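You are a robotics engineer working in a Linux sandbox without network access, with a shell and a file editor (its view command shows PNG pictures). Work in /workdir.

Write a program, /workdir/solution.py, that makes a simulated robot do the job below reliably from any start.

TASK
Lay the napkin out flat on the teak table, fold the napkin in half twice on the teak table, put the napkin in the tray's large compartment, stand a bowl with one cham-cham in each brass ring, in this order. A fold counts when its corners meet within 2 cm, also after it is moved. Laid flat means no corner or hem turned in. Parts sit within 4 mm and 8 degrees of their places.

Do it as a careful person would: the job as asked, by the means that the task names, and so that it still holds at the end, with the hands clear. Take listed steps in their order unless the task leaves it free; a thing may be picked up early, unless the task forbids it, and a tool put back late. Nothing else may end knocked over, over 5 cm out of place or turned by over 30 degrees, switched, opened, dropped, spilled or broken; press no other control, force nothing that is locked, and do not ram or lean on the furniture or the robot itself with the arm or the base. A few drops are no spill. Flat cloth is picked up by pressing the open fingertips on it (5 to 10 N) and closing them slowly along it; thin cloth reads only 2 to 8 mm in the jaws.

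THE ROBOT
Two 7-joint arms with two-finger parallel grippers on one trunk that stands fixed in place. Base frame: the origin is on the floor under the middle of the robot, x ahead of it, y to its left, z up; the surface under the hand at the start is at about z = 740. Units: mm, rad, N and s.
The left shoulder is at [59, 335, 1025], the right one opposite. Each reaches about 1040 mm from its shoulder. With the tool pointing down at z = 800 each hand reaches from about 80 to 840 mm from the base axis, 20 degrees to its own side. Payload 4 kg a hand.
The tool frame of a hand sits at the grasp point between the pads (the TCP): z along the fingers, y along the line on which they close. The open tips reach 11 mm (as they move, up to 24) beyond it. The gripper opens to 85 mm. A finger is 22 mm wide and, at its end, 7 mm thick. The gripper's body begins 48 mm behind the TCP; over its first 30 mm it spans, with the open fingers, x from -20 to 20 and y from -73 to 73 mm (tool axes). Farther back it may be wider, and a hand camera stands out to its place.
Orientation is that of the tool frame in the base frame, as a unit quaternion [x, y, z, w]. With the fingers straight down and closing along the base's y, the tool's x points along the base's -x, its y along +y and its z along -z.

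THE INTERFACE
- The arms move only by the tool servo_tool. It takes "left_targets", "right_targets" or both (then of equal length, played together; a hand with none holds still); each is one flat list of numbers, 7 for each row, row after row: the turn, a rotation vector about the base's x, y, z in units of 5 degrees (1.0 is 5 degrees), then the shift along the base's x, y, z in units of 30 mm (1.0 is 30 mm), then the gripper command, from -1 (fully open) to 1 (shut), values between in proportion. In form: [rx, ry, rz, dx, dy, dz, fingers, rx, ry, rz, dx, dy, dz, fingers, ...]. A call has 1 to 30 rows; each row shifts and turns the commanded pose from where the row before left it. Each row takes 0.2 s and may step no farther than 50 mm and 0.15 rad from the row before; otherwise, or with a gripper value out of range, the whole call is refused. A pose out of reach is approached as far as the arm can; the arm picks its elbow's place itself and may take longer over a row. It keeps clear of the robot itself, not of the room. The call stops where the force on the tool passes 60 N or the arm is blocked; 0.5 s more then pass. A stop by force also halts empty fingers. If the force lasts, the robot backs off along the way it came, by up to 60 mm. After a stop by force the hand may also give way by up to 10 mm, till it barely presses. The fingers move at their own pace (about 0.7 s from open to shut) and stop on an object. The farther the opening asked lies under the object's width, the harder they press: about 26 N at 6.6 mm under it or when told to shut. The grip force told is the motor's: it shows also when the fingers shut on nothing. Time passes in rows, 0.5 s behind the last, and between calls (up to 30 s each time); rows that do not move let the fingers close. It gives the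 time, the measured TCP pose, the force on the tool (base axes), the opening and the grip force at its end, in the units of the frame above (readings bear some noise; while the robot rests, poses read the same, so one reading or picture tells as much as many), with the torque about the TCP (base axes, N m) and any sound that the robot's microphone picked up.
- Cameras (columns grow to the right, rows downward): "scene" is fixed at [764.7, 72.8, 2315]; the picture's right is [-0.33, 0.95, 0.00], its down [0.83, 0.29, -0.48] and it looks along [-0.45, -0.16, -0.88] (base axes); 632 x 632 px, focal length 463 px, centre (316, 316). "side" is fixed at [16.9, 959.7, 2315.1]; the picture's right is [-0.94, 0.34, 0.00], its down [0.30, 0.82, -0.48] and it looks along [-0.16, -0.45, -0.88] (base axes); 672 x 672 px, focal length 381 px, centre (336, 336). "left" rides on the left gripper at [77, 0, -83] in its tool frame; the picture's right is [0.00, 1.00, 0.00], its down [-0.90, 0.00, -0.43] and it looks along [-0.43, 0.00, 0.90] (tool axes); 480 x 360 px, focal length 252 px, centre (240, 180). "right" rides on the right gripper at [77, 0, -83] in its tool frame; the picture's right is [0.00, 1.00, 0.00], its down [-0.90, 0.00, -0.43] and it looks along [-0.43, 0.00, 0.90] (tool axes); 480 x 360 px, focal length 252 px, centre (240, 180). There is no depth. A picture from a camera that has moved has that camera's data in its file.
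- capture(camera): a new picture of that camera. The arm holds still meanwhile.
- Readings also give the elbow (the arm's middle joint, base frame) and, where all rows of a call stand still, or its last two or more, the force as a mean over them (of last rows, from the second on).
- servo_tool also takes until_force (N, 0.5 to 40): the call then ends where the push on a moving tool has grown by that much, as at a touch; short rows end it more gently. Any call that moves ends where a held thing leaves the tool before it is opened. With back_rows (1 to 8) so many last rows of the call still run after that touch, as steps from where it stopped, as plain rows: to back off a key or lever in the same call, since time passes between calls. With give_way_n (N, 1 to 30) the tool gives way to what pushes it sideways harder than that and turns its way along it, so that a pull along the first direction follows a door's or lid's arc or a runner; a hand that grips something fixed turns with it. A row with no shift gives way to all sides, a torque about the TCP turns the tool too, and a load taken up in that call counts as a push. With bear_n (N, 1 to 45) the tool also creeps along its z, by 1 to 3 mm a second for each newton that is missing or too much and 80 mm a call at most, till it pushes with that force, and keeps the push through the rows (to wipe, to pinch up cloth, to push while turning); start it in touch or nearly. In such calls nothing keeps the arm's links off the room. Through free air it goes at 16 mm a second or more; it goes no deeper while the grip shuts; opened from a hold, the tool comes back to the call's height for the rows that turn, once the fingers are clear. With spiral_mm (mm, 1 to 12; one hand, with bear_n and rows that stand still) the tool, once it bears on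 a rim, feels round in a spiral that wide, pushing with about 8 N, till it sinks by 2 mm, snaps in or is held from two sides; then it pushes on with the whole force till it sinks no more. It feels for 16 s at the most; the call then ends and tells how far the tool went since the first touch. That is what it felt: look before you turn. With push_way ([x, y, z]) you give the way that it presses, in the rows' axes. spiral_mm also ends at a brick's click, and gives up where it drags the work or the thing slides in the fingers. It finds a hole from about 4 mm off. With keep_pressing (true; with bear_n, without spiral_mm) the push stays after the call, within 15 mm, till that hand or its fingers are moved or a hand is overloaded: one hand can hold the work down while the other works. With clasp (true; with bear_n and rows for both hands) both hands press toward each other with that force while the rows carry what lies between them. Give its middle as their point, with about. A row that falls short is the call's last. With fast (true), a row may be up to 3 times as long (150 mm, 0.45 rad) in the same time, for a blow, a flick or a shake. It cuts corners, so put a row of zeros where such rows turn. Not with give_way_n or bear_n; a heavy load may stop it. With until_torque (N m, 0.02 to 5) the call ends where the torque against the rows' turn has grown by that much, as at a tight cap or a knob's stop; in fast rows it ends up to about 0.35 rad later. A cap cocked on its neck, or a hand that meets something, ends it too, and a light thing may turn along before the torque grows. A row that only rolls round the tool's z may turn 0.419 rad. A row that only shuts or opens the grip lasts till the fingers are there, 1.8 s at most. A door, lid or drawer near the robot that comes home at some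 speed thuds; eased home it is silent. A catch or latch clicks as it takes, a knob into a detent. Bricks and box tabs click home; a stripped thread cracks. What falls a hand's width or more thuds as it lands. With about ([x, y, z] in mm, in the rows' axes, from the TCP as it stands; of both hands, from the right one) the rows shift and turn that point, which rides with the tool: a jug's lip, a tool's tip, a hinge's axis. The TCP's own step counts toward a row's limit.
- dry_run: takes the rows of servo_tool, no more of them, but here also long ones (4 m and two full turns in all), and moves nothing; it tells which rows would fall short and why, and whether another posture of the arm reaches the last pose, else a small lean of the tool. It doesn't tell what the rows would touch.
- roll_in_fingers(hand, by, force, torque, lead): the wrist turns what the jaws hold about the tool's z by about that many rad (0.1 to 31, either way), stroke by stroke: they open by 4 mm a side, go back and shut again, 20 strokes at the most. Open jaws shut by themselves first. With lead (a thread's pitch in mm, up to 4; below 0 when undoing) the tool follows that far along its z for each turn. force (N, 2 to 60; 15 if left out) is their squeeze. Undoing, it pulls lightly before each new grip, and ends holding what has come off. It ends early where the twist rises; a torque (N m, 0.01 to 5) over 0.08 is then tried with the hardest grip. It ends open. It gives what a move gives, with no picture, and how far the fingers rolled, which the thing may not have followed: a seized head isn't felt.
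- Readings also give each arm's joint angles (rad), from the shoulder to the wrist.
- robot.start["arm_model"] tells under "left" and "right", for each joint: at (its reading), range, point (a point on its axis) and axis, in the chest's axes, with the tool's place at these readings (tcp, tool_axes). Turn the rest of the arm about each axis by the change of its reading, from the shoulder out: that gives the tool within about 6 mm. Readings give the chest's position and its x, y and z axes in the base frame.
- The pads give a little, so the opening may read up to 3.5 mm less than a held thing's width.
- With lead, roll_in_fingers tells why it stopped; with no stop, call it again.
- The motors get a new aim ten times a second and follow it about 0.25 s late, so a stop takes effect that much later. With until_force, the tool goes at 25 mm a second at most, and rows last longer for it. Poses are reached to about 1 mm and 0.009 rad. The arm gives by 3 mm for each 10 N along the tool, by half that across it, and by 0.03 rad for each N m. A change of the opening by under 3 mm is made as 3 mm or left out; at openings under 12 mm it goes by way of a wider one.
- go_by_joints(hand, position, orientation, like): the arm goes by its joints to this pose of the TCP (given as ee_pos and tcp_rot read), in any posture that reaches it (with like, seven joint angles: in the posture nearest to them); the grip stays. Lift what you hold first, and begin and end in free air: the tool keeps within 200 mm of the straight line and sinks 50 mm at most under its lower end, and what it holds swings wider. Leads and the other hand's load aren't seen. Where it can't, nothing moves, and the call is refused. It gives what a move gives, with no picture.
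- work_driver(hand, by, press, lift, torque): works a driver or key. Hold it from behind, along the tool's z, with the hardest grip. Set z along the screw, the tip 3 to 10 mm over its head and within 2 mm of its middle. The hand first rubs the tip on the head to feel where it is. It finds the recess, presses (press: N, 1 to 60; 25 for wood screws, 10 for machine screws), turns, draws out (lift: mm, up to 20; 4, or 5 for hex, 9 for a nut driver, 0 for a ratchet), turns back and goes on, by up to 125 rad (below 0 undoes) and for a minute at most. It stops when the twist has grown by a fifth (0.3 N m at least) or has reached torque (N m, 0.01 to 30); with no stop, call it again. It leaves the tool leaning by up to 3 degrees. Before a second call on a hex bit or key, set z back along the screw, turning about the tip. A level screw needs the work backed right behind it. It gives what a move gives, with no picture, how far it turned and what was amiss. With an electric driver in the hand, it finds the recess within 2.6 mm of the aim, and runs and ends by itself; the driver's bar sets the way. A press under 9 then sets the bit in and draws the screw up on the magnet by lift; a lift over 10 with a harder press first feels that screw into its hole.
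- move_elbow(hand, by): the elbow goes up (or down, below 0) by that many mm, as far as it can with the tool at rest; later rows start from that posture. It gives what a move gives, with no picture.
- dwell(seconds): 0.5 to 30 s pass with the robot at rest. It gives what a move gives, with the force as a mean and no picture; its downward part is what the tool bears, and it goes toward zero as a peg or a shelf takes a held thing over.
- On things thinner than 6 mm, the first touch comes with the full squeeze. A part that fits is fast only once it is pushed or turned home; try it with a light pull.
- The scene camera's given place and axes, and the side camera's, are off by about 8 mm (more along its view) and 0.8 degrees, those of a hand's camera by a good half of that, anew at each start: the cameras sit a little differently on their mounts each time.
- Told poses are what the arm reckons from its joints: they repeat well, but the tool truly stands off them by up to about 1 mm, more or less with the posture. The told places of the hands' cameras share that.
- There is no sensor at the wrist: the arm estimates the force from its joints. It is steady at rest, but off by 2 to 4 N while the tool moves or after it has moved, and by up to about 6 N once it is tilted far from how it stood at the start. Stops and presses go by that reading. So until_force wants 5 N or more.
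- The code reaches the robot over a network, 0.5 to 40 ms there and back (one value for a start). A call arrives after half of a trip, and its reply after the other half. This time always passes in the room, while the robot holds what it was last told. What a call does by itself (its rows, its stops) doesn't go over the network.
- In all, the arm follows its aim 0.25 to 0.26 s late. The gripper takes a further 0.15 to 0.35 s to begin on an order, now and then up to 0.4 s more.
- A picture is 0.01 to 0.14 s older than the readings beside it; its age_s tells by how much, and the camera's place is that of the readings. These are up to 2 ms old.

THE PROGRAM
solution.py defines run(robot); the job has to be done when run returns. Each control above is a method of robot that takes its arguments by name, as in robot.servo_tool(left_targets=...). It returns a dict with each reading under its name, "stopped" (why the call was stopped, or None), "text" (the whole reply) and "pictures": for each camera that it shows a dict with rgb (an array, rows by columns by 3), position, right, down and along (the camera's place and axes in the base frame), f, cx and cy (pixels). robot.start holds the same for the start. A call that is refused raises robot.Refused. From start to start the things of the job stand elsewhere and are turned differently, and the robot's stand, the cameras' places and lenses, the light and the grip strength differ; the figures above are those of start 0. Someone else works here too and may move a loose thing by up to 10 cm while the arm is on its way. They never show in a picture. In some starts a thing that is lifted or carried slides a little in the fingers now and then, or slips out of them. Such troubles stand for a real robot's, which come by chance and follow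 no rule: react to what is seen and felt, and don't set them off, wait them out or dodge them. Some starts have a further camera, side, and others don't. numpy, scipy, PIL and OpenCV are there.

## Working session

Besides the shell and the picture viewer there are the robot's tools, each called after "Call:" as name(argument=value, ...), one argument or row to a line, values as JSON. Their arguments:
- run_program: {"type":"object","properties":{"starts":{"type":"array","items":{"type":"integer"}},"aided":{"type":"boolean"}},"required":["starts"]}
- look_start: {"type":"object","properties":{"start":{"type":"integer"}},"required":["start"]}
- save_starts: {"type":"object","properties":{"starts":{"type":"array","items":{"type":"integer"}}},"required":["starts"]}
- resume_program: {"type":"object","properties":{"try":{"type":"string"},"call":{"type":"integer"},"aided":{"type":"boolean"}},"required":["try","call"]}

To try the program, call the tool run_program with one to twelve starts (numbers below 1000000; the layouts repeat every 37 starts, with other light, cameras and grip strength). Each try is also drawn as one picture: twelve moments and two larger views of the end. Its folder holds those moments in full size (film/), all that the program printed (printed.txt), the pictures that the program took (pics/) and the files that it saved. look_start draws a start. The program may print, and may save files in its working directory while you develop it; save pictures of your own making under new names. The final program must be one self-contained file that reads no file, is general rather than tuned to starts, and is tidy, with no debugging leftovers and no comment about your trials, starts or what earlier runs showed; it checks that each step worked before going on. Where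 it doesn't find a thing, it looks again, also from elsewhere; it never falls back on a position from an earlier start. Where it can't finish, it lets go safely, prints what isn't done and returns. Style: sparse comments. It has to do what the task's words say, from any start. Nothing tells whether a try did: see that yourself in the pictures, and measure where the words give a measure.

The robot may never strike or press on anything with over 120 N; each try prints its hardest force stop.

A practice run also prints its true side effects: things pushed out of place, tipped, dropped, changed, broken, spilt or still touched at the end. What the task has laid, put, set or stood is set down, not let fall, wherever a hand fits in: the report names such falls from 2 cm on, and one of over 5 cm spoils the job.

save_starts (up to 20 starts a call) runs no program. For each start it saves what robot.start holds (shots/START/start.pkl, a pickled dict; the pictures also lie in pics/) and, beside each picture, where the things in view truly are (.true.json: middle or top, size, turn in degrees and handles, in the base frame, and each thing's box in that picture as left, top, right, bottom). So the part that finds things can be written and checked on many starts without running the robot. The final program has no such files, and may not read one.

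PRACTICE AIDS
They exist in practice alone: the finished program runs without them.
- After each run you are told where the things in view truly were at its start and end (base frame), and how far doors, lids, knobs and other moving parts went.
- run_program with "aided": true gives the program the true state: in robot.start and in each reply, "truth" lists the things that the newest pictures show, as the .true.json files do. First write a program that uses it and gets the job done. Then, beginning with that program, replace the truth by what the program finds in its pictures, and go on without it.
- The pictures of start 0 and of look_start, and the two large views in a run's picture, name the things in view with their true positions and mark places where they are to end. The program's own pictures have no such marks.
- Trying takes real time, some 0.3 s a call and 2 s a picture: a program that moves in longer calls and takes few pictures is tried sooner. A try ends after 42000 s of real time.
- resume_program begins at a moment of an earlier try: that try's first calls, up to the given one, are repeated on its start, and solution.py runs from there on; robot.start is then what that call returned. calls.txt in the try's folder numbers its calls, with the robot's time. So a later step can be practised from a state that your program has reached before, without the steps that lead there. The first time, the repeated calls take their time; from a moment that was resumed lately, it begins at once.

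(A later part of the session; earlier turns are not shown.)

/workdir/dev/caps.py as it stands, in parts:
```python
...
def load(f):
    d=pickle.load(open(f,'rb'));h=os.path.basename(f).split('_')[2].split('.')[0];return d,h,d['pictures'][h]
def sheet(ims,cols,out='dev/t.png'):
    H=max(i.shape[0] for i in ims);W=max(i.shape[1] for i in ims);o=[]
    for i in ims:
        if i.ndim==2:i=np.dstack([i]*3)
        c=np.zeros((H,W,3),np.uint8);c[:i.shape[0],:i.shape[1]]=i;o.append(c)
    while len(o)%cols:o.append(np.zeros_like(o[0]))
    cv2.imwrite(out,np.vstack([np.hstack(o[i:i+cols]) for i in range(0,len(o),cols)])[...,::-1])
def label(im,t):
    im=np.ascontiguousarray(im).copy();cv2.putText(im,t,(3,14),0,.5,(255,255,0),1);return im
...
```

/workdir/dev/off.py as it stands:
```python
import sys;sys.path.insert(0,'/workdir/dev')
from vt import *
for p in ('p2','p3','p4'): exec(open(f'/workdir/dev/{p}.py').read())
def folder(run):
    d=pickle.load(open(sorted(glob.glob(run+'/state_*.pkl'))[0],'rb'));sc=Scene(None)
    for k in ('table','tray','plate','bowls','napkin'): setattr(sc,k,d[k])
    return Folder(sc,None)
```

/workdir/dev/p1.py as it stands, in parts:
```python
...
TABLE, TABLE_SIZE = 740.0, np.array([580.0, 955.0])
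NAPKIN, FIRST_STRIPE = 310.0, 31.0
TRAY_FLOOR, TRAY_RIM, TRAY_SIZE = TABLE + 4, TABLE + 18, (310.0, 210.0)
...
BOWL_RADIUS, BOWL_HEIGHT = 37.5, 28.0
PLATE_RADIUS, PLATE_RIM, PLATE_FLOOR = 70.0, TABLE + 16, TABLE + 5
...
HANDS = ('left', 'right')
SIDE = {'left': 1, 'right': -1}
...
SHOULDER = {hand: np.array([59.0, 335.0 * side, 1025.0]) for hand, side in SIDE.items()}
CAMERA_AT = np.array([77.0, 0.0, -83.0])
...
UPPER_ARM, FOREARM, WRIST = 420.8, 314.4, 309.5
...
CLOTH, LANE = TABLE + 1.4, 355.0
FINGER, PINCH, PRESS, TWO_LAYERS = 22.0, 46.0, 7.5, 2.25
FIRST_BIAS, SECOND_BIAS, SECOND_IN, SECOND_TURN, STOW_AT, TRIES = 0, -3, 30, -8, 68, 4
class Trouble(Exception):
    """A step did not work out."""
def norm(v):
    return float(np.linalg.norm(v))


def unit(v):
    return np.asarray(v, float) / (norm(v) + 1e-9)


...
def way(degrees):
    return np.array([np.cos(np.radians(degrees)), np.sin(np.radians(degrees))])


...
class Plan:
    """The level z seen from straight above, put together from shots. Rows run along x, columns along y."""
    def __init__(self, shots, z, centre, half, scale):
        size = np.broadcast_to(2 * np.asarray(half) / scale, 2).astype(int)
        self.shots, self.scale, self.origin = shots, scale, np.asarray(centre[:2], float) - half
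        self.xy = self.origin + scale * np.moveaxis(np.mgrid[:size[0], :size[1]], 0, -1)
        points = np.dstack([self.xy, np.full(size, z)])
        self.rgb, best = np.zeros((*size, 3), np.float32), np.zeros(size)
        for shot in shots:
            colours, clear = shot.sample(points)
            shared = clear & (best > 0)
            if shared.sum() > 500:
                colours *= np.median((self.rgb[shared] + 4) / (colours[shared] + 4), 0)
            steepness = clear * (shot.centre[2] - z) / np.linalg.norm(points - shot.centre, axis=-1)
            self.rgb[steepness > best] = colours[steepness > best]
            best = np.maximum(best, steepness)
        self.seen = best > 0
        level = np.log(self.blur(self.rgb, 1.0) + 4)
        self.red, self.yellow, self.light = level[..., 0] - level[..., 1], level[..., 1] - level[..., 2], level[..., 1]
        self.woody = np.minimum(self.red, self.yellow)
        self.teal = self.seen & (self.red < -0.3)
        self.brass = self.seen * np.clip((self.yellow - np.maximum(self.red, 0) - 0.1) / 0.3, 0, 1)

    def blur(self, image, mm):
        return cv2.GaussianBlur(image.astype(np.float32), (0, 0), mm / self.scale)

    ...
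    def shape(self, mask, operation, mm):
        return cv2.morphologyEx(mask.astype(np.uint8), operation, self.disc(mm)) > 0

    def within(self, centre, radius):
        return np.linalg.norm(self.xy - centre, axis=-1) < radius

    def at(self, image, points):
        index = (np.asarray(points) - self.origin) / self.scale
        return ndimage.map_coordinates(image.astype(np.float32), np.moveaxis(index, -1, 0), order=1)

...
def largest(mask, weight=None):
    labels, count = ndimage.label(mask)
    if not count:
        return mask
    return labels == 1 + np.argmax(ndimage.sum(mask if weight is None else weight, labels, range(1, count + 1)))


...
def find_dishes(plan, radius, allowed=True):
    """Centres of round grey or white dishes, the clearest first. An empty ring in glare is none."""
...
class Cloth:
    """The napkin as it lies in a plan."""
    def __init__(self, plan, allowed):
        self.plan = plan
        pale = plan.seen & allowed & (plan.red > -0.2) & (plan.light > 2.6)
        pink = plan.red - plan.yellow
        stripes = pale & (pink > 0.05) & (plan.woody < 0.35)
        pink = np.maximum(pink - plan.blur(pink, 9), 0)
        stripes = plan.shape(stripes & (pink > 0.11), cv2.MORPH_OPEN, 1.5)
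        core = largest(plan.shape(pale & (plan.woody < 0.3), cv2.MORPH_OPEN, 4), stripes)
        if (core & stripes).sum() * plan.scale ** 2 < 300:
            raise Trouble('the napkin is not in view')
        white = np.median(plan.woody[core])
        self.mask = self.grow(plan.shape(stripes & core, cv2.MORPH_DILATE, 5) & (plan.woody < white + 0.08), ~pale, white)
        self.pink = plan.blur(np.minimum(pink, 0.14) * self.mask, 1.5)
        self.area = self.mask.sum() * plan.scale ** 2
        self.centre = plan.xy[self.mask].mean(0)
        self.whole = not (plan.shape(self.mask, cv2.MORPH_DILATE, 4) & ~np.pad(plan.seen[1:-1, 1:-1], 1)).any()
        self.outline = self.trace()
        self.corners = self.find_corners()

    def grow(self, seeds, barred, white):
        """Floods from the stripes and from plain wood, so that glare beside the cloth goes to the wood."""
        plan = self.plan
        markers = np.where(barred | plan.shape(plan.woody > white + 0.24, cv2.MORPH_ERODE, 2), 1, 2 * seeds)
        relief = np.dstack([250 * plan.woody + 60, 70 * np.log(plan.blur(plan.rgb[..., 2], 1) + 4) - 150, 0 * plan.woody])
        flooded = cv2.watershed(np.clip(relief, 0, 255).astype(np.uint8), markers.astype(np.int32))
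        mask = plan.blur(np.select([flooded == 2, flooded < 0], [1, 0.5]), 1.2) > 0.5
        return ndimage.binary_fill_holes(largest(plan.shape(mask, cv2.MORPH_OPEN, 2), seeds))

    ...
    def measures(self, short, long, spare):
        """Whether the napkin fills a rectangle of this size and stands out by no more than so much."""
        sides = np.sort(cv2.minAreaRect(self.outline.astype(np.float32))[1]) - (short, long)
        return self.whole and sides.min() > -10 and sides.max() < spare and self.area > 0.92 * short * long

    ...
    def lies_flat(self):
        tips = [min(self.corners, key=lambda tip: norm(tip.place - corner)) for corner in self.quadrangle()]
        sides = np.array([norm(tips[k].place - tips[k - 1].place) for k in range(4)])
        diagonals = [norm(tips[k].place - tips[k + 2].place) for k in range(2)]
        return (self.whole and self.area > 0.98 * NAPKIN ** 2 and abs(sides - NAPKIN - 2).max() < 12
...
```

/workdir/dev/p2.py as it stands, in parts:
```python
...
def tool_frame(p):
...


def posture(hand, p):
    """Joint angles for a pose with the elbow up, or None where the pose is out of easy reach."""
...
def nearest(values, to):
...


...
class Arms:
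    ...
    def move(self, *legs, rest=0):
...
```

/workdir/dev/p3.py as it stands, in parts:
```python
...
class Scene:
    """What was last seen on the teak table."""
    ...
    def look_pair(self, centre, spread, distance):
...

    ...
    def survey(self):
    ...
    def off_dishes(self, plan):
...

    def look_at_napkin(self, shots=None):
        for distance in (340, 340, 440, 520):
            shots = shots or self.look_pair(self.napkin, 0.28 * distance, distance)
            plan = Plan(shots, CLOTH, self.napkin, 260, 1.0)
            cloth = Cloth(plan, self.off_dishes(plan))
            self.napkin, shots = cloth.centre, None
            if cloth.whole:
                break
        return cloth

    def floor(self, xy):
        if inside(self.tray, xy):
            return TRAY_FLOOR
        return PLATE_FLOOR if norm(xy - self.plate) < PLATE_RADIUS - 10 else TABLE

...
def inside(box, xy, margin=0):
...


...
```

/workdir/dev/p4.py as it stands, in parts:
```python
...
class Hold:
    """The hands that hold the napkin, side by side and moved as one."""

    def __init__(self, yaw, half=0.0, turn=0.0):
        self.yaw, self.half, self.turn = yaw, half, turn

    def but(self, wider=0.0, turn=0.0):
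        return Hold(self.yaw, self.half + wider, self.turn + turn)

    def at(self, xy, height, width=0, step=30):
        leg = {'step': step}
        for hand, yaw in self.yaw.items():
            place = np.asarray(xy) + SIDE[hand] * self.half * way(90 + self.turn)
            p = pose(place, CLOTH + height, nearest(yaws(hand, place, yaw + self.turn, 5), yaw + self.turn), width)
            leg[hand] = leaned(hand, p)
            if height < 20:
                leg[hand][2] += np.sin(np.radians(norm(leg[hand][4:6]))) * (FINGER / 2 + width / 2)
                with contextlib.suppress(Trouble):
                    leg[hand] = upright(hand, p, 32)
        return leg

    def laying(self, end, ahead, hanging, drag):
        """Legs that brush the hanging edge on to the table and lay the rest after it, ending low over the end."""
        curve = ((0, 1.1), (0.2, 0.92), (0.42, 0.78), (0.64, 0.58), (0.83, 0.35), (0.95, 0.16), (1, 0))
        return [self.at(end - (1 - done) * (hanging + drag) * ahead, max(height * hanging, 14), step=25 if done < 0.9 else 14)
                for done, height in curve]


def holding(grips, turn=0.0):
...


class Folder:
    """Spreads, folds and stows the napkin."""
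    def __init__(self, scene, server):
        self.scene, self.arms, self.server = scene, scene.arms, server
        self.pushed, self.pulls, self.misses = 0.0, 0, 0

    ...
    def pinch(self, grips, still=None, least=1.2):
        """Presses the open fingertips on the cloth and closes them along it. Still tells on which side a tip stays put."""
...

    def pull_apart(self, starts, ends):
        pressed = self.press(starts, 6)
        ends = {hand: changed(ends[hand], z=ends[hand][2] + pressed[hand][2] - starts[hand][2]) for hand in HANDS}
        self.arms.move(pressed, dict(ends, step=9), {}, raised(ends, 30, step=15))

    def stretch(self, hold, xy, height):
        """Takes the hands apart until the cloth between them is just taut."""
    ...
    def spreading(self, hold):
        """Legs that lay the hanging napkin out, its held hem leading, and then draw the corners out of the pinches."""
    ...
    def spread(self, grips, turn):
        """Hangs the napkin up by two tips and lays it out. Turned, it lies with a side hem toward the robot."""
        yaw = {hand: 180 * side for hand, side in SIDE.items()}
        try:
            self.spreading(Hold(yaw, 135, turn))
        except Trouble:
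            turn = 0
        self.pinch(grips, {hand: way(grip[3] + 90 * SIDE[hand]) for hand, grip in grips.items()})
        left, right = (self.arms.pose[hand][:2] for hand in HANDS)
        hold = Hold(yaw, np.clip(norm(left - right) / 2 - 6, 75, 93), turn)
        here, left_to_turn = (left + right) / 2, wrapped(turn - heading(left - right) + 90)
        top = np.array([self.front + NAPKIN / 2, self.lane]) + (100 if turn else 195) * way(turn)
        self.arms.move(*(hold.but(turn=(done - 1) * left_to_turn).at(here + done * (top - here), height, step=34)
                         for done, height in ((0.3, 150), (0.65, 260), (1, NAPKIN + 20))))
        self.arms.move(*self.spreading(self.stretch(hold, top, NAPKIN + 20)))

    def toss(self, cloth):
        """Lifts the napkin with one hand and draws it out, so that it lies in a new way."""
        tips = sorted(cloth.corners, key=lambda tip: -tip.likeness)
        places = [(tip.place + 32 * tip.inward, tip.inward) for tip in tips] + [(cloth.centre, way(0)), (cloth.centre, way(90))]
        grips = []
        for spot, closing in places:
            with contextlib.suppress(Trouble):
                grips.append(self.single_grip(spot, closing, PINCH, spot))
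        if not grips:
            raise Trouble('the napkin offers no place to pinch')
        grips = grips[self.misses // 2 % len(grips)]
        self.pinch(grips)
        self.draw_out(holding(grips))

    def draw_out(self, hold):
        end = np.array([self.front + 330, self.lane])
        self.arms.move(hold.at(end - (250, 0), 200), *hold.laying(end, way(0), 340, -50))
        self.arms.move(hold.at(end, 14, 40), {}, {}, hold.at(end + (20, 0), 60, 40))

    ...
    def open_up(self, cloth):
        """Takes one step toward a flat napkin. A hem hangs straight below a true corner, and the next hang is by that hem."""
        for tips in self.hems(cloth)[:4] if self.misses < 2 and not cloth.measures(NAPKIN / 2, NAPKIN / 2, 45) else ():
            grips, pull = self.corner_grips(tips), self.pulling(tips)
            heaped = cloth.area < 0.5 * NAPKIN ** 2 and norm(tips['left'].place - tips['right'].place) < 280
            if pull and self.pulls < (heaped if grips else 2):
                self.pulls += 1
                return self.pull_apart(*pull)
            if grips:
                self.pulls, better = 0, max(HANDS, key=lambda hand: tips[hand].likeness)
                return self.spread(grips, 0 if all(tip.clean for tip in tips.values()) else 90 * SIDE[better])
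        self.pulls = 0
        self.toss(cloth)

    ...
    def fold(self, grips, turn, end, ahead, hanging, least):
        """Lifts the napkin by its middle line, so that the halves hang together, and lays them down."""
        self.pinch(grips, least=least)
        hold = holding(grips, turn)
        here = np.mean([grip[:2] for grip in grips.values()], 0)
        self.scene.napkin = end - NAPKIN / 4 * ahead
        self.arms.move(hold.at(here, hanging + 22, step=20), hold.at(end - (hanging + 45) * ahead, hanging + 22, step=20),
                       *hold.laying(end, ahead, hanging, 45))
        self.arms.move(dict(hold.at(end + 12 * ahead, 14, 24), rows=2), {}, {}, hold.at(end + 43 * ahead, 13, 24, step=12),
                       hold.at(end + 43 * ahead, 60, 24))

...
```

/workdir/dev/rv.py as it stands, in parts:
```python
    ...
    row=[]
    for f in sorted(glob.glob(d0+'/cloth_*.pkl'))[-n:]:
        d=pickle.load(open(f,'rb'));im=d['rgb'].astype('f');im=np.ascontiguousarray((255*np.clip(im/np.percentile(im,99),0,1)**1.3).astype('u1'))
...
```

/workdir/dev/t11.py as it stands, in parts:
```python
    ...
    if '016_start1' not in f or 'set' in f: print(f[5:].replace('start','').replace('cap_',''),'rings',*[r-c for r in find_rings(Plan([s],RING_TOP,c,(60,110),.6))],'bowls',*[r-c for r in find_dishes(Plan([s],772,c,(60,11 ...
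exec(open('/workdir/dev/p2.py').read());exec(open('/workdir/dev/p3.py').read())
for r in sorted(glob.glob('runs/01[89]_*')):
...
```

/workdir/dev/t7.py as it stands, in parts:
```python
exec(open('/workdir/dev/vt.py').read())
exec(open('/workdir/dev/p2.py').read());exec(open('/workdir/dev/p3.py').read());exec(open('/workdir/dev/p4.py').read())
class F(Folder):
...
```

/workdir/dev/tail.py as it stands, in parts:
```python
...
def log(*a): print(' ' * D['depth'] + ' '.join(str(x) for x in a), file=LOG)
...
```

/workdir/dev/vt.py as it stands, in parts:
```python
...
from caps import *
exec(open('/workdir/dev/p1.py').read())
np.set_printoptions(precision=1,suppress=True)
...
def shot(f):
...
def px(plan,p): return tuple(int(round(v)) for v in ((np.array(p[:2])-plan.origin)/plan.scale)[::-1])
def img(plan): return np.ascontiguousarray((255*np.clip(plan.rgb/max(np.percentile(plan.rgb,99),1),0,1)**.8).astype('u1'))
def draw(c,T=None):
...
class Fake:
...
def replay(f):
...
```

View /workdir/dev/t.png

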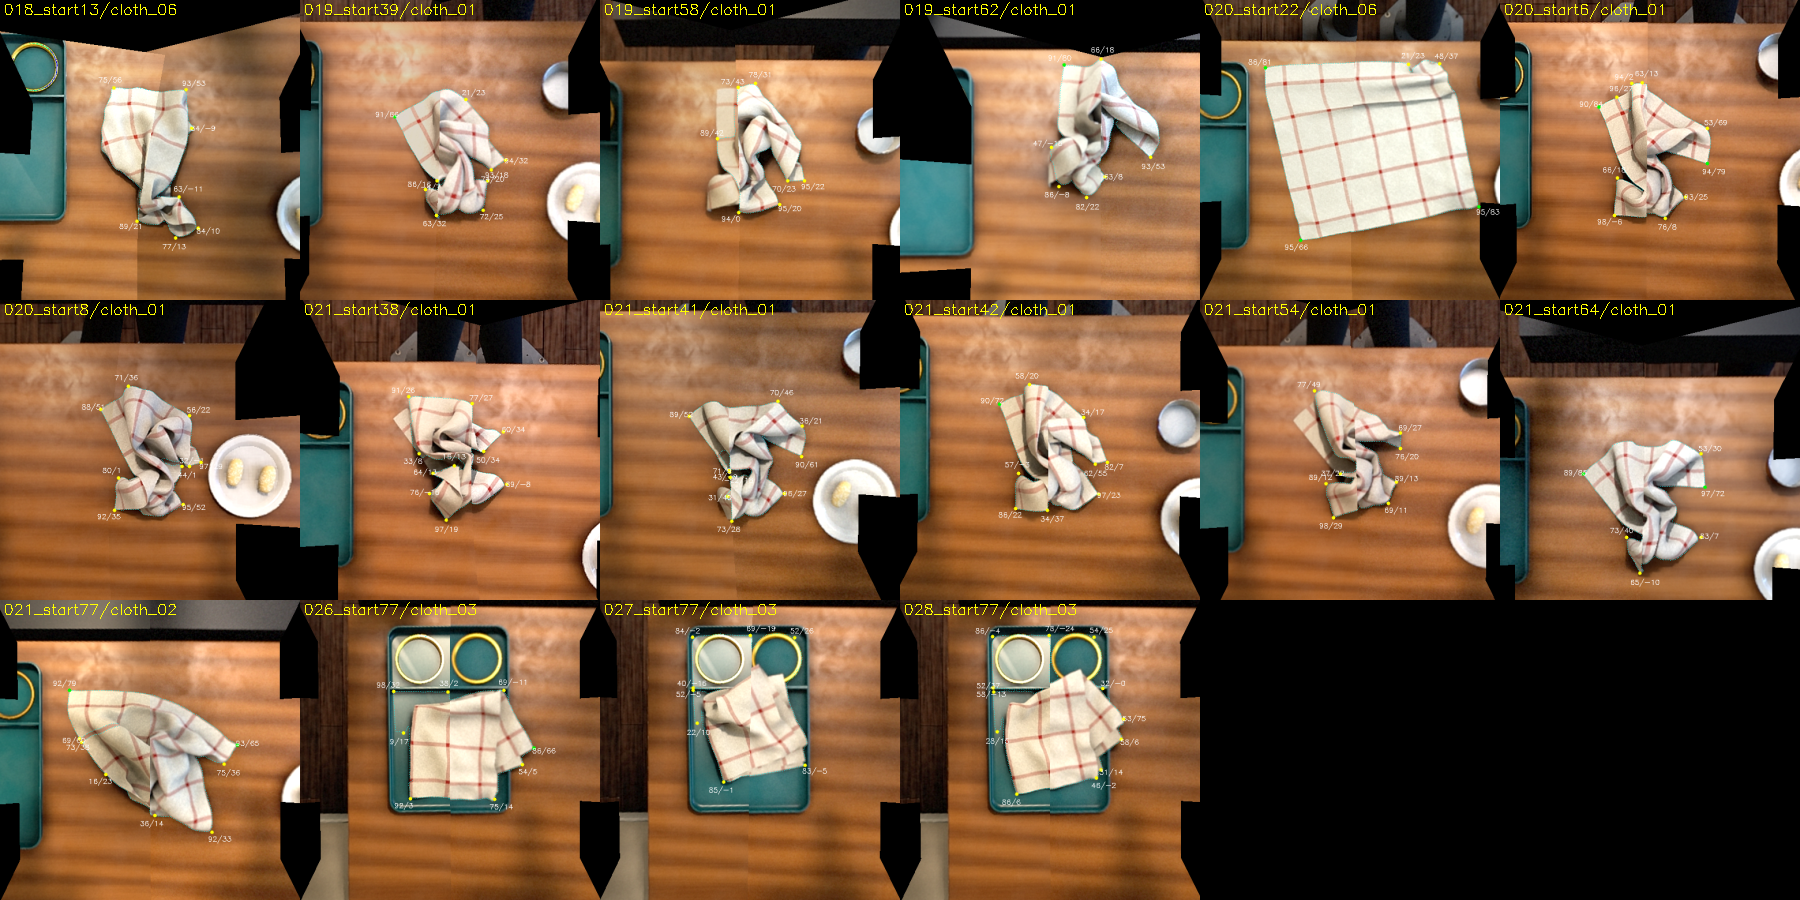

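```bash
cd /workdir && python3 - <<'EOF'
exec(open('/workdir/dev/off.py').read())
g=lambda a,lo,hi:np.clip((a-lo)/(hi-lo)*255,0,255).astype('u1')
ims=[]
for f in ('runs/026_start77/cloth_03.pkl','runs/021_start54/cloth_01.pkl','runs/021_start64/cloth_01.pkl'):
    d=pickle.load(open(f,'rb'));plan=Plan([Fake(d)],CLOTH,d['origin']+260,260,1.)
    pink=plan.red-plan.yellow;pk=np.maximum(pink-plan.blur(pink,9),0)
    ims+=[x[80:440,80:440] for x in (img(plan),g(plan.red,-.3,.4),g(plan.woody,-.2,.5),g(plan.blur(pk,1.3),0,.2),g(np.log(plan.blur(plan.rgb[...,0],1)+4),3.5,5.6))]
    if '026' in f:
        for p in ((170,200),(190,220),(260,165),(300,165),(260,230),(260,300),(110,200),(120,280)): print(p,*['%.2f'%a[p[0]-2:p[0]+3,p[1]-2:p[1]+3].mean() for a in (plan.red,plan.yellow,plan.light)])
sheet(ims,5)
EOF
```

```text
(170, 200) -0.09 0.13 4.53
(190, 220) 0.12 0.20 4.92
(260, 165) -0.44 0.10 4.05
(300, 165) -0.73 0.08 3.91
(260, 230) 0.13 0.25 4.84
(260, 300) 0.18 0.15 4.89
(110, 200) -0.04 0.14 4.84
(120, 280) -0.85 0.01 4.02
```

View /workdir/dev/t.png

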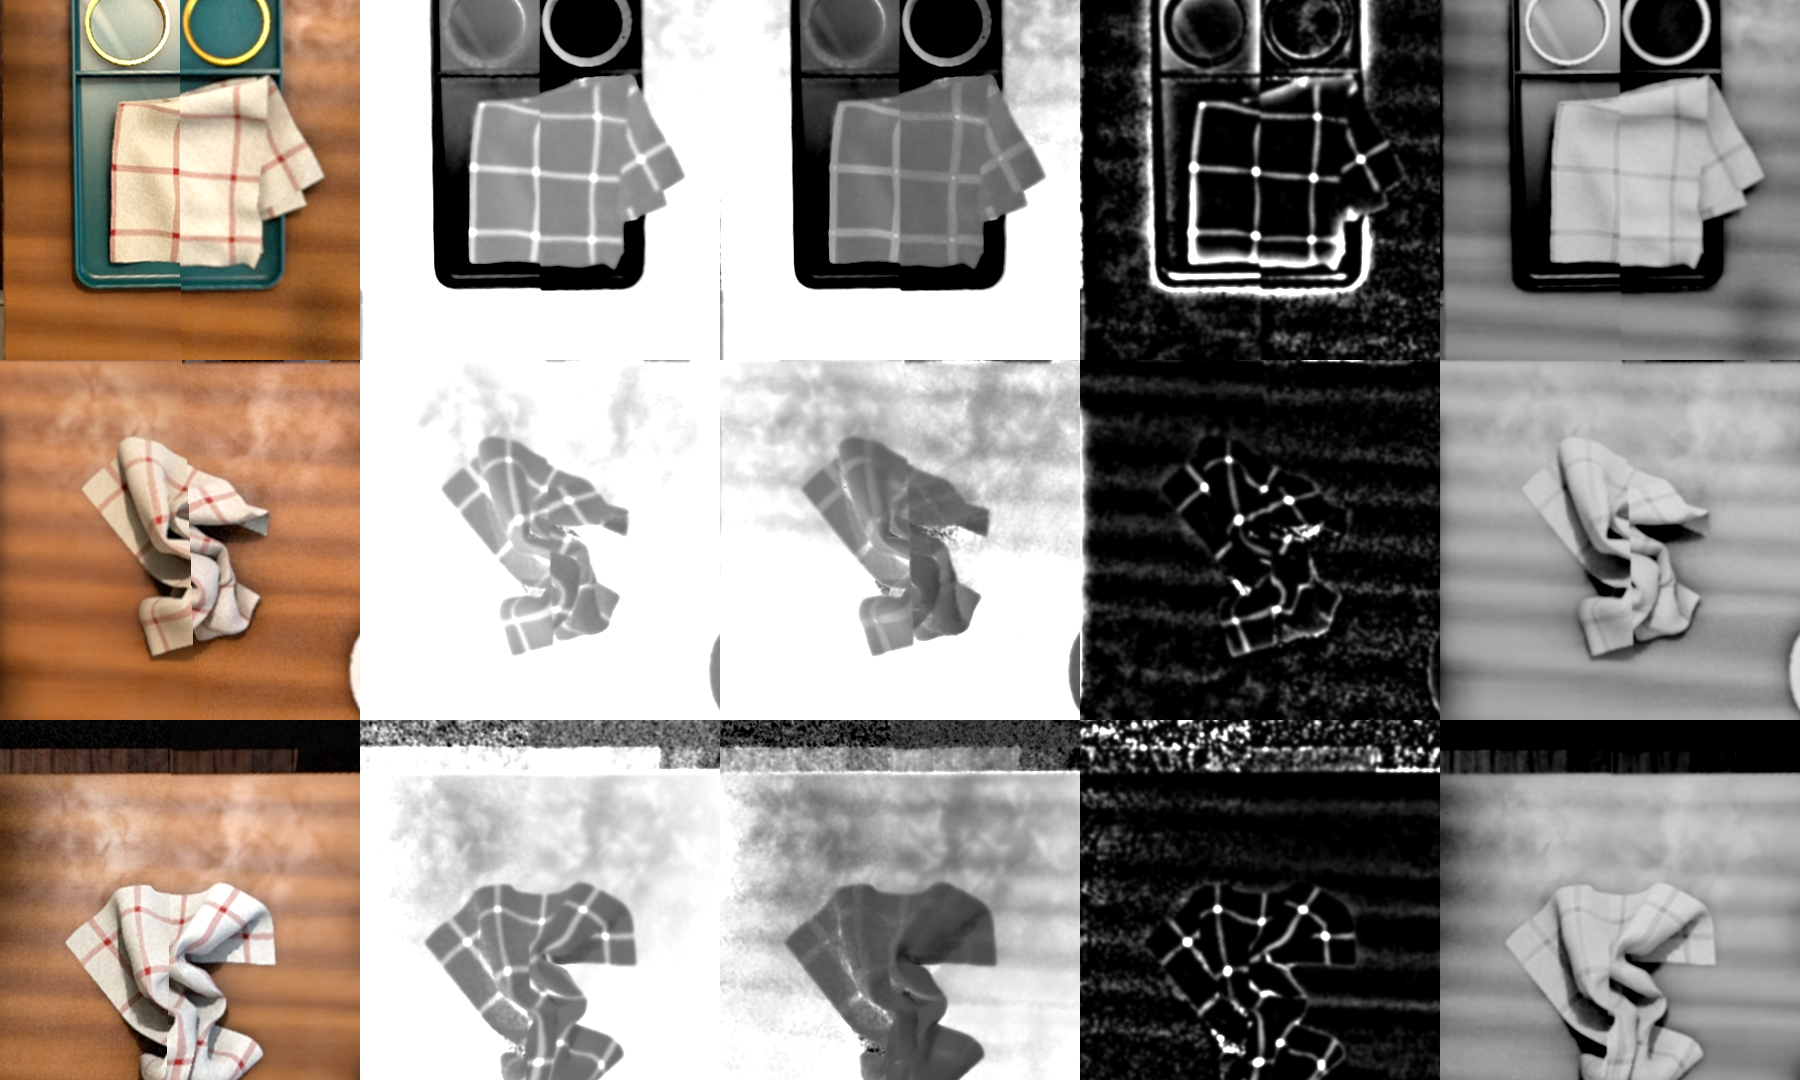

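```bash
cd /workdir && python3 - <<'EOF'
s=open('/workdir/dev/p1.py').read()
s=s.replace('''            if shared.sum() > 500:
                colours *= np.median((self.rgb[shared] + 4) / (colours[shared] + 4), 0)
''','''            pale = shared & np.all([rgb.min(-1) > 0.5 * rgb.max(-1) + 10 for rgb in (colours, self.rgb)], 0)
            shared = pale if pale.sum() * scale ** 2 > 6000 else shared
            if shared.sum() > 500:
                colours *= np.median((self.rgb[shared] + 4) / (colours[shared] + 4), 0)
''')
a=s.index("        pink = plan.red - plan.yellow\n"); b=s.index("        self.pink = plan.blur(")
s=s[:a]+'''        pink = plan.red - plan.yellow
        stripes = pale & (pink > 0.03) & (plan.woody < 0.35)
        weight = pale & (plan.red > -0.05) & (pink > -0.3)
        pink = np.maximum(pink - plan.blur(pink * weight, 9) / (plan.blur(weight, 9) + 1e-3), 0) * weight
        stripes &= plan.blur(pink, 1.3) > 0.09
        core = largest(plan.shape(pale & (plan.woody < 0.3), cv2.MORPH_OPEN, 4), stripes)
        if (core & stripes).sum() * plan.scale ** 2 < 300:
            raise Trouble('the napkin is not in view')
        around = plan.shape(stripes & core, cv2.MORPH_DILATE, 5)
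        white = np.median(plan.woody[around])
        self.mask = self.grow(around & (abs(plan.woody - white + 0.01) < 0.08), ~pale, white)
'''+s[b:]
s=s.replace('''        markers = np.where(barred | plan.shape(plan.woody > white + 0.24, cv2.MORPH_ERODE, 2), 1, 2 * seeds)
''','''        markers = np.where(barred | plan.shape(abs(plan.woody - white - 0.02) > 0.21, cv2.MORPH_ERODE, 2), 1, 2 * seeds)
''').replace("Floods from the stripes and from plain wood, so that glare beside the cloth goes to the wood.","Floods from the stripes and from plain wood and tray, so that glare beside the cloth is left out.")
open('/workdir/dev/p1.py','w').write(s)
EOF
cat > dev/t14.py <<'EOF'
exec(open('/workdir/dev/off.py').read())
from scipy.spatial import cKDTree as K
import re
ims=[];n=0
for r in sorted(sum([glob.glob(a) for a in sys.argv[1:]],[])):
    caps=[];k=0
    for line in open(r+'/log.txt'):
        m=re.search(r'cap_\S+',line)
        if m: caps.append(r+'/'+m[0])
        if '= cloth' in line:
            k+=1;f=f'{r}/cloth_{k:02d}.pkl';d=pickle.load(open(f,'rb'));n+=1
            plan=Plan([shot(x)[0] for x in caps[-2:]],CLOTH,d['origin']+260,260,1.)
            try: c=Cloth(plan,np.ones(plan.seen.shape,bool))
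            except Trouble as e: print(f,e);continue
            h=max(K(c.outline).query(d['outline'])[0].max(),K(d['outline']).query(c.outline)[0].max())
            if h>12:
                im=draw(c)
                for p in c.outline: cv2.circle(im,px(plan,p),1,(0,0,255),-1)
                ims.append(label(cv2.resize(im[70:-70,70:-70],(250,250),interpolation=cv2.INTER_AREA),f[5:-4].replace('start','').replace('cloth_','')))
print(n,len(ims));sheet(ims[:42],7)
EOF
python3 dev/t14.py 'runs/019*' 'runs/02[0-8]*'
```

```text
157 25
```

View /workdir/dev/t.png

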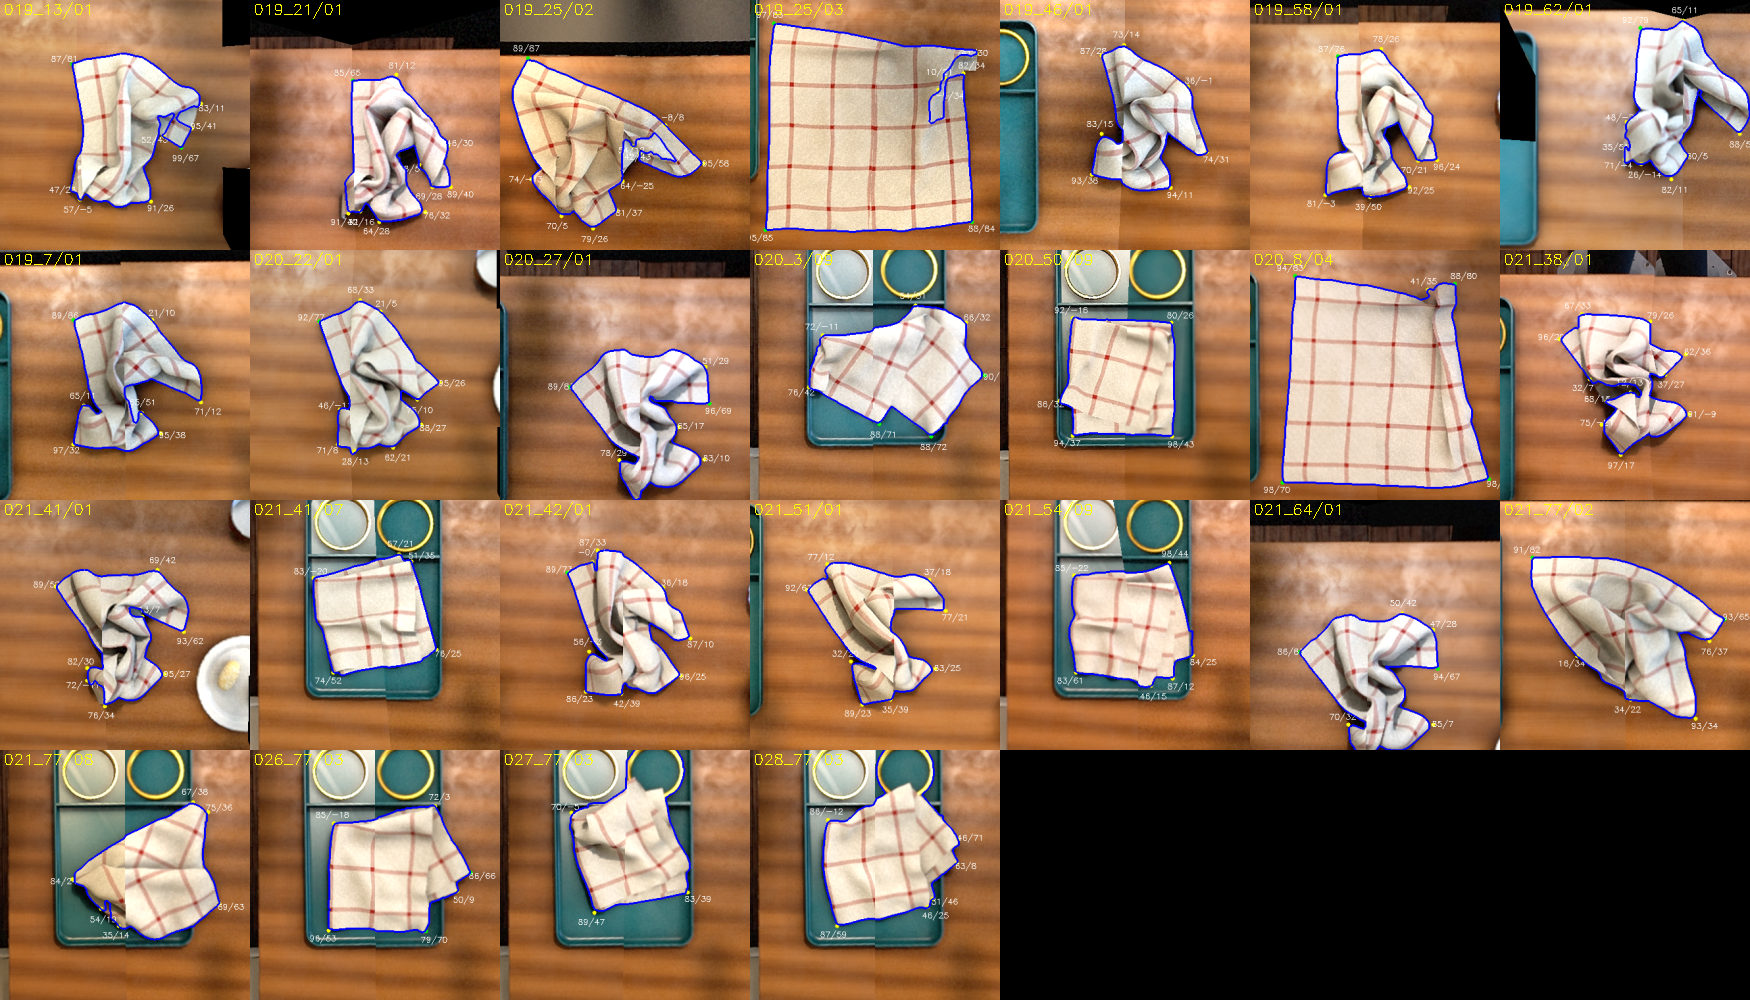

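```bash
cd /workdir && python3 - <<'EOF'
s=open('/workdir/dev/p1.py').read()
s=s.replace("around & (abs(plan.woody - white + 0.01) < 0.08)","around & (plan.woody < white + 0.07) & (plan.red > white - 0.1)")
s=s.replace('''        markers = np.where(barred | plan.shape(abs(plan.woody - white - 0.02) > 0.21, cv2.MORPH_ERODE, 2), 1, 2 * seeds)
''','''        plain = (plan.woody > white + 0.23) | (plan.red < white - 0.2)
        markers = np.where(barred | plan.shape(plain, cv2.MORPH_ERODE, 2), 1, 2 * seeds)
''')
open('/workdir/dev/p1.py','w').write(s)
s=open('/workdir/dev/p3.py').read()
a=s.index("    def look_at_napkin("); b=s.index("    def floor(")
s=s[:a]+'''    def disturbed(self, shots, cloth):
        """Whether a dish or the tray shows where there was none."""
        for z, radius, known in ((PLATE_RIM, PLATE_RADIUS, [self.plate]), (TABLE + BOWL_HEIGHT, BOWL_RADIUS, self.bowls)):
            plan = Plan(shots, z, self.napkin, 300, 1.5)
            allowed = inside(self.table, plan.xy, 20) & ~inside(self.tray, plan.xy) & (cloth.plan.at(cloth.mask, plan.xy) < 0.5)
            found = find_dishes(plan, radius, allowed & (radius == PLATE_RADIUS or ~plan.within(self.plate, 90)))
            if any(norm(nearest(known, centre) - centre) > 25 for centre in found):
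                return True
        return (plan.teal & inside(self.table, plan.xy) & ~inside(self.tray, plan.xy, -25)).sum() * plan.scale ** 2 > 1500

    def look_at_napkin(self, shots=None):
        for distance in (340, 340, 440, 520, 340):
            if distance > 500:
                self.survey()
            shots = shots or self.look_pair(self.napkin, 0.28 * distance, distance)
            with contextlib.suppress(Trouble):
                plan = Plan(shots, CLOTH, self.napkin, 260, 1.0)
                cloth = Cloth(plan, self.off_dishes(plan))
                self.napkin = cloth.centre
                if cloth.whole:
                    if self.disturbed(shots, cloth):
                        self.survey()
                    return cloth
            shots = None
        raise Trouble('the napkin cannot be seen whole')

'''+s[b:]
open('/workdir/dev/p3.py','w').write(s)
s=open('/workdir/dev/p4.py').read()
s=s.replace("        self.arms.move(*self.spreading(self.stretch(","        self.scene.napkin = np.array([self.front + NAPKIN / 2, self.lane])\n        self.arms.move(*self.spreading(self.stretch(")
s=s.replace("        self.arms.move(hold.at(end - (250, 0), 200)","        self.scene.napkin = end - (170, 0)\n        self.arms.move(hold.at(end - (250, 0), 200)")
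open('/workdir/dev/p4.py','w').write(s)
EOF
python3 dev/t14.py 'runs/019_start[12]*' 'runs/021_start[46]*' 'runs/02[68]*'
cat > dev/t15.py <<'EOF'
exec(open('/workdir/dev/off.py').read())
def chain(hand,p):
    tcp,turn=tool_frame(p);f=turn.apply([0,0,1]);w=tcp-WRIST*f;q=posture(hand,p)
    d=unit((w-SHOULDER[hand])[:2]);e=SHOULDER[hand]+UPPER_ARM*np.append(np.sin(q[1])*d,np.cos(q[1]))
    pts=[np.linspace(SHOULDER[hand],e,12),np.linspace(e,w,10),np.linspace(w,tcp-70*f,9),[tcp+turn.apply(CAMERA_AT)]]
    return np.vstack(pts)
def gap(leg):
    a,b=chain('left',leg['left']),chain('right',leg['right']);return np.linalg.norm(a[:,None]-b,axis=-1).min()
for tx,ty in ((633,-42),(683,8),(483,8),(483,58),(683,-92),(733,-142),(533,-242),(483,-92),(683,208),(683,308)):
    sc=Scene(None);c=np.array([tx,ty]);sc.table=c+np.outer((-.5,.5),TABLE_SIZE);sc.tray=c+(-100,-308)+np.outer((-.5,.5),TRAY_SIZE);sc.plate=c+(0,240);sc.bowls=[]
    f=Folder(sc,None);out=[]
    for turn in (0,-90,90):
        for half in (124,135):
            try:
                h=Hold({'left':180,'right':-180},half,turn);legs=[l for l in f.spreading(h) if l]
                top=np.array([f.front+155,f.lane])+(100 if turn else 195)*way(turn);t=Hold(h.yaw,85,turn).at(top,330)
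                if half==124: out.append(f"| {turn}: gap {min(map(gap,legs)):.0f} top {gap(t):.0f} lean {max(norm(l[k][4:6]) for l in legs for k in HANDS):.0f} end {legs[-2]['left'][3:6].round()} {legs[-2]['right'][3:6].round()}")
            except Trouble as e: out.append(f'| {turn} {half} X')
    print(tx,ty,*out[1:])
EOF
python3 dev/t15.py
python3 - <<'EOF'
exec(open('/workdir/dev/off.py').read())
for r in sorted(glob.glob('runs/021*')):
    f=folder(r);out=[]
    for name in ('pull_apart','spread','toss'): setattr(f,name,lambda *a,name=name:out.append(name[:4]+(str(a[1]) if name=='spread' else '')))
    for x in sorted(glob.glob(r+'/cloth_*.pkl')):
        c,d=replay(x);f.pulls=int('pull' in d['after'])
        if c.lies_flat(): out.append('FLAT')
        else: f.open_up(c)
    print(r,out)
EOF
```

```text
48 8
633 -42 | -90: gap 121 top 113 lean 34 end [90.  0.  0.] [-270.    0.    0.] | 90: gap 101 top 95 lean 22 end [270.   0.   0.] [-90.   0.   0.]
683 8 | -90: gap 94 top 100 lean 34 end [90.  0.  0.] [-270.    0.    0.] | 90: gap 91 top 99 lean 32 end [270.   0.   0.] [-90.   0.   0.]
483 8 | -90: gap 139 top 116 lean 20 end [90.  0.  0.] [-270.    0.    0.] | 90: gap 136 top 113 lean 18 end [270.   0.   0.] [-90.   0.   0.]
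483 58 | -90: gap 131 top 108 lean 14 end [90.  0.  0.] [-270.    0.    0.] | 90: gap 144 top 121 lean 24 end [270.   0.   0.] [-90.   0.   0.]
683 -92 | -90: gap 117 top 114 lean 46 end [ 90.  -0. -12.] [-270.    0.    0.] | 90: gap 73 top 80 lean 24 end [270.   0.   0.] [-90.   0.   0.]
733 -142 | -90: gap 115 top 106 lean 58 end [90. 14. -7.] [-270.    0.    0.] | 90: gap 62 top 85 lean 26 end [270.  -0. -12.] [-90.   2.   0.]
runs/021_start38 ['pull', 'spre-90']
runs/021_start41 ['pull', 'spre90', 'pull', 'FLAT', 'spre-90', 'toss', 'pull']
runs/021_start42 ['pull', 'spre-90', 'spre-90', 'pull', 'spre-90']
runs/021_start43 ['pull', 'spre0', 'spre0', 'spre0', 'spre90', 'spre90']
runs/021_start45 ['pull', 'pull', 'spre90', 'spre90', 'spre90', 'spre90']
runs/021_start47 ['pull', 'spre0', 'spre90', 'spre90']
runs/021_start51 ['pull', 'spre90', 'spre0', 'spre90', 'spre0', 'spre0']
runs/021_start54 ['pull', 'spre-90', 'spre-90', 'spre0', 'FLAT', 'FLAT', 'spre-90', 'toss', 'toss']
runs/021_start59 ['pull', 'spre-90', 'spre-90', 'spre-90', 'pull', 'spre-90']
runs/021_start64 ['pull', 'pull']
runs/021_start77 ['pull', 'spre0', 'spre-90', 'spre0', 'FLAT', 'spre90', 'pull', 'toss']
runs/021_start87 ['toss', 'spre0', 'FLAT', 'FLAT', 'spre-90', 'spre90', 'pull']Traceback (most recent call last):
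  File "/workdir/dev/t15.py", line 17, in <module>
    if half==124: out.append(f"| {turn}: gap {min(map(gap,legs)):.0f} top {gap(t):.0f} lean {max(norm(l[k][4:6]) for l in legs for k in HANDS):.0f} end {legs[-2]['left'][3:6].round()} {legs[-2]['right'][3:6].round()}")
                                              ~~~^^^^^^^^^^^^^^^
  File "/workdir/dev/t15.py", line 8, in gap
    a,b=chain('left',leg['left']),chain('right',leg['right']);return np.linalg.norm(a[:,None]-b,axis=-1).min()
        ~~~~~^^^^^^^^^^^^^^^^^^^^
  File "/workdir/dev/t15.py", line 4, in chain
    d=unit((w-SHOULDER[hand])[:2]);e=SHOULDER[hand]+UPPER_ARM*np.append(np.sin(q[1])*d,np.cos(q[1]))
                                                                               ~^^^
TypeError: 'NoneType' object is not subscriptable
```

```bash
cd /workdir && python3 - <<'EOF'
s=open('/workdir/dev/p4.py').read()
s=s.replace('''    """The hands that hold the napkin, side by side and moved as one."""''','''    """The hands that hold the napkin, moved as one. Turned from side by side, they lean apart to keep the arms clear."""''')
s=s.replace('''yaw + self.turn), width)
''','''yaw + self.turn), width,
                     (0, -SIDE[hand] * SPLAY * abs(self.turn) / 90))
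''')
s=s.replace("if self.misses < 2 and not cloth.measures(NAPKIN / 2, NAPKIN / 2, 45) else ():","if self.misses < 2 and not self.folded else ():")
s=s.replace("self.pushed, self.pulls, self.misses = 0.0, 0, 0","self.pushed, self.pulls, self.misses, self.folded = 0.0, 0, 0, False")
s=s.replace("        self.pinch(grips)\n        self.draw_out(holding(grips))","        self.pinch(grips)\n        self.folded = False\n        self.draw_out(holding(grips))")
s=s.replace("        self.pinch(grips, least=least)\n        hold = holding(grips, turn)\n","        self.pinch(grips, least=least)\n        hold, self.folded = holding(grips, turn), True\n")
open('/workdir/dev/p4.py','w').write(s)
s=open('/workdir/dev/p1.py').read()
s=s.replace("FINGER, PINCH, PRESS, TWO_LAYERS = 22.0, 46.0, 7.5, 2.25","FINGER, PINCH, PRESS, TWO_LAYERS, SPLAY = 22.0, 46.0, 7.5, 2.25, 14")
open('/workdir/dev/p1.py','w').write(s)
s=open('/workdir/dev/t15.py').read()
s=s.replace("q=posture(hand,p)\n","w0=w-SHOULDER[hand];sp=norm(w0);q=[0,np.arccos(w0[2]/sp)-np.arccos((UPPER_ARM**2+sp**2-FOREARM**2)/(2*UPPER_ARM*sp))]\n")
open('/workdir/dev/t15.py','w').write(s)
EOF
python3 dev/t15.py
```

```text
633 -42 | -90: gap 212 top 148 lean 35 end [ 90.   0. -14.] [-270.    0.   14.] | 90: gap 219 top 164 lean 25 end [270.   0. -14.] [-90.   0.  14.]
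683 8 | -90: gap 206 top 143 lean 36 end [ 90.   0. -14.] [-270.    0.   14.] | 90: gap 209 top 146 lean 34 end [270.   0. -14.] [-90.   0.  14.]
483 8 | -90: gap 233 top 171 lean 22 end [ 90.   0. -14.] [-270.    0.   14.] | 90: gap 236 top 171 lean 20 end [270.   0. -14.] [-90.   0.  14.]
483 58 | -90: gap 232 top 171 lean 19 end [ 90.   0. -14.] [-270.    0.   14.] | 90: gap 228 top 168 lean 26 end [270.   0. -14.] [-90.   0.  14.]
683 -92 | -90: gap 196 top 134 lean 47 end [ 90.   0. -14.] [-270.    0.   14.] | 90: gap 183 top 156 lean 26 end [270.   0. -14.] [-90.   0.  14.]
733 -142 | -90: gap 180 top 119 lean 61 end [ 90.  11. -19.] [-270.    0.   14.] | 90: gap 151 top 148 lean 29 end [270.   0. -14.] [-90.   2.  14.]
533 -242 | -90: gap 207 top 142 lean 52 end [ 90.   0. -14.] [-270.    0.   14.] | 90: gap 116 top 171 lean 14 end [270.   0. -14.] [-90.   0.  14.]
483 -92 | -90: gap 221 top 156 lean 32 end [ 90.   0. -14.] [-270.    0.   14.] | 90: gap 194 top 171 lean 14 end [270.   0. -14.] [-90.   0.  14.]
683 208 | -90: gap 146 top 163 lean 22 end [ 90.   0. -14.] [-270.    0.   14.] | 90: gap 190 top 127 lean 57 end [270.   0. -14.] [-90.  -0.  26.]
683 308 | -90: gap 147 top 169 lean 32 end [ 90.   0. -14.] [-270.   -0.   30.] | 90: gap 182 top 121 lean 77 end [270.   0. -14.] [-90.  11.  22.] | 90 135 X
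```

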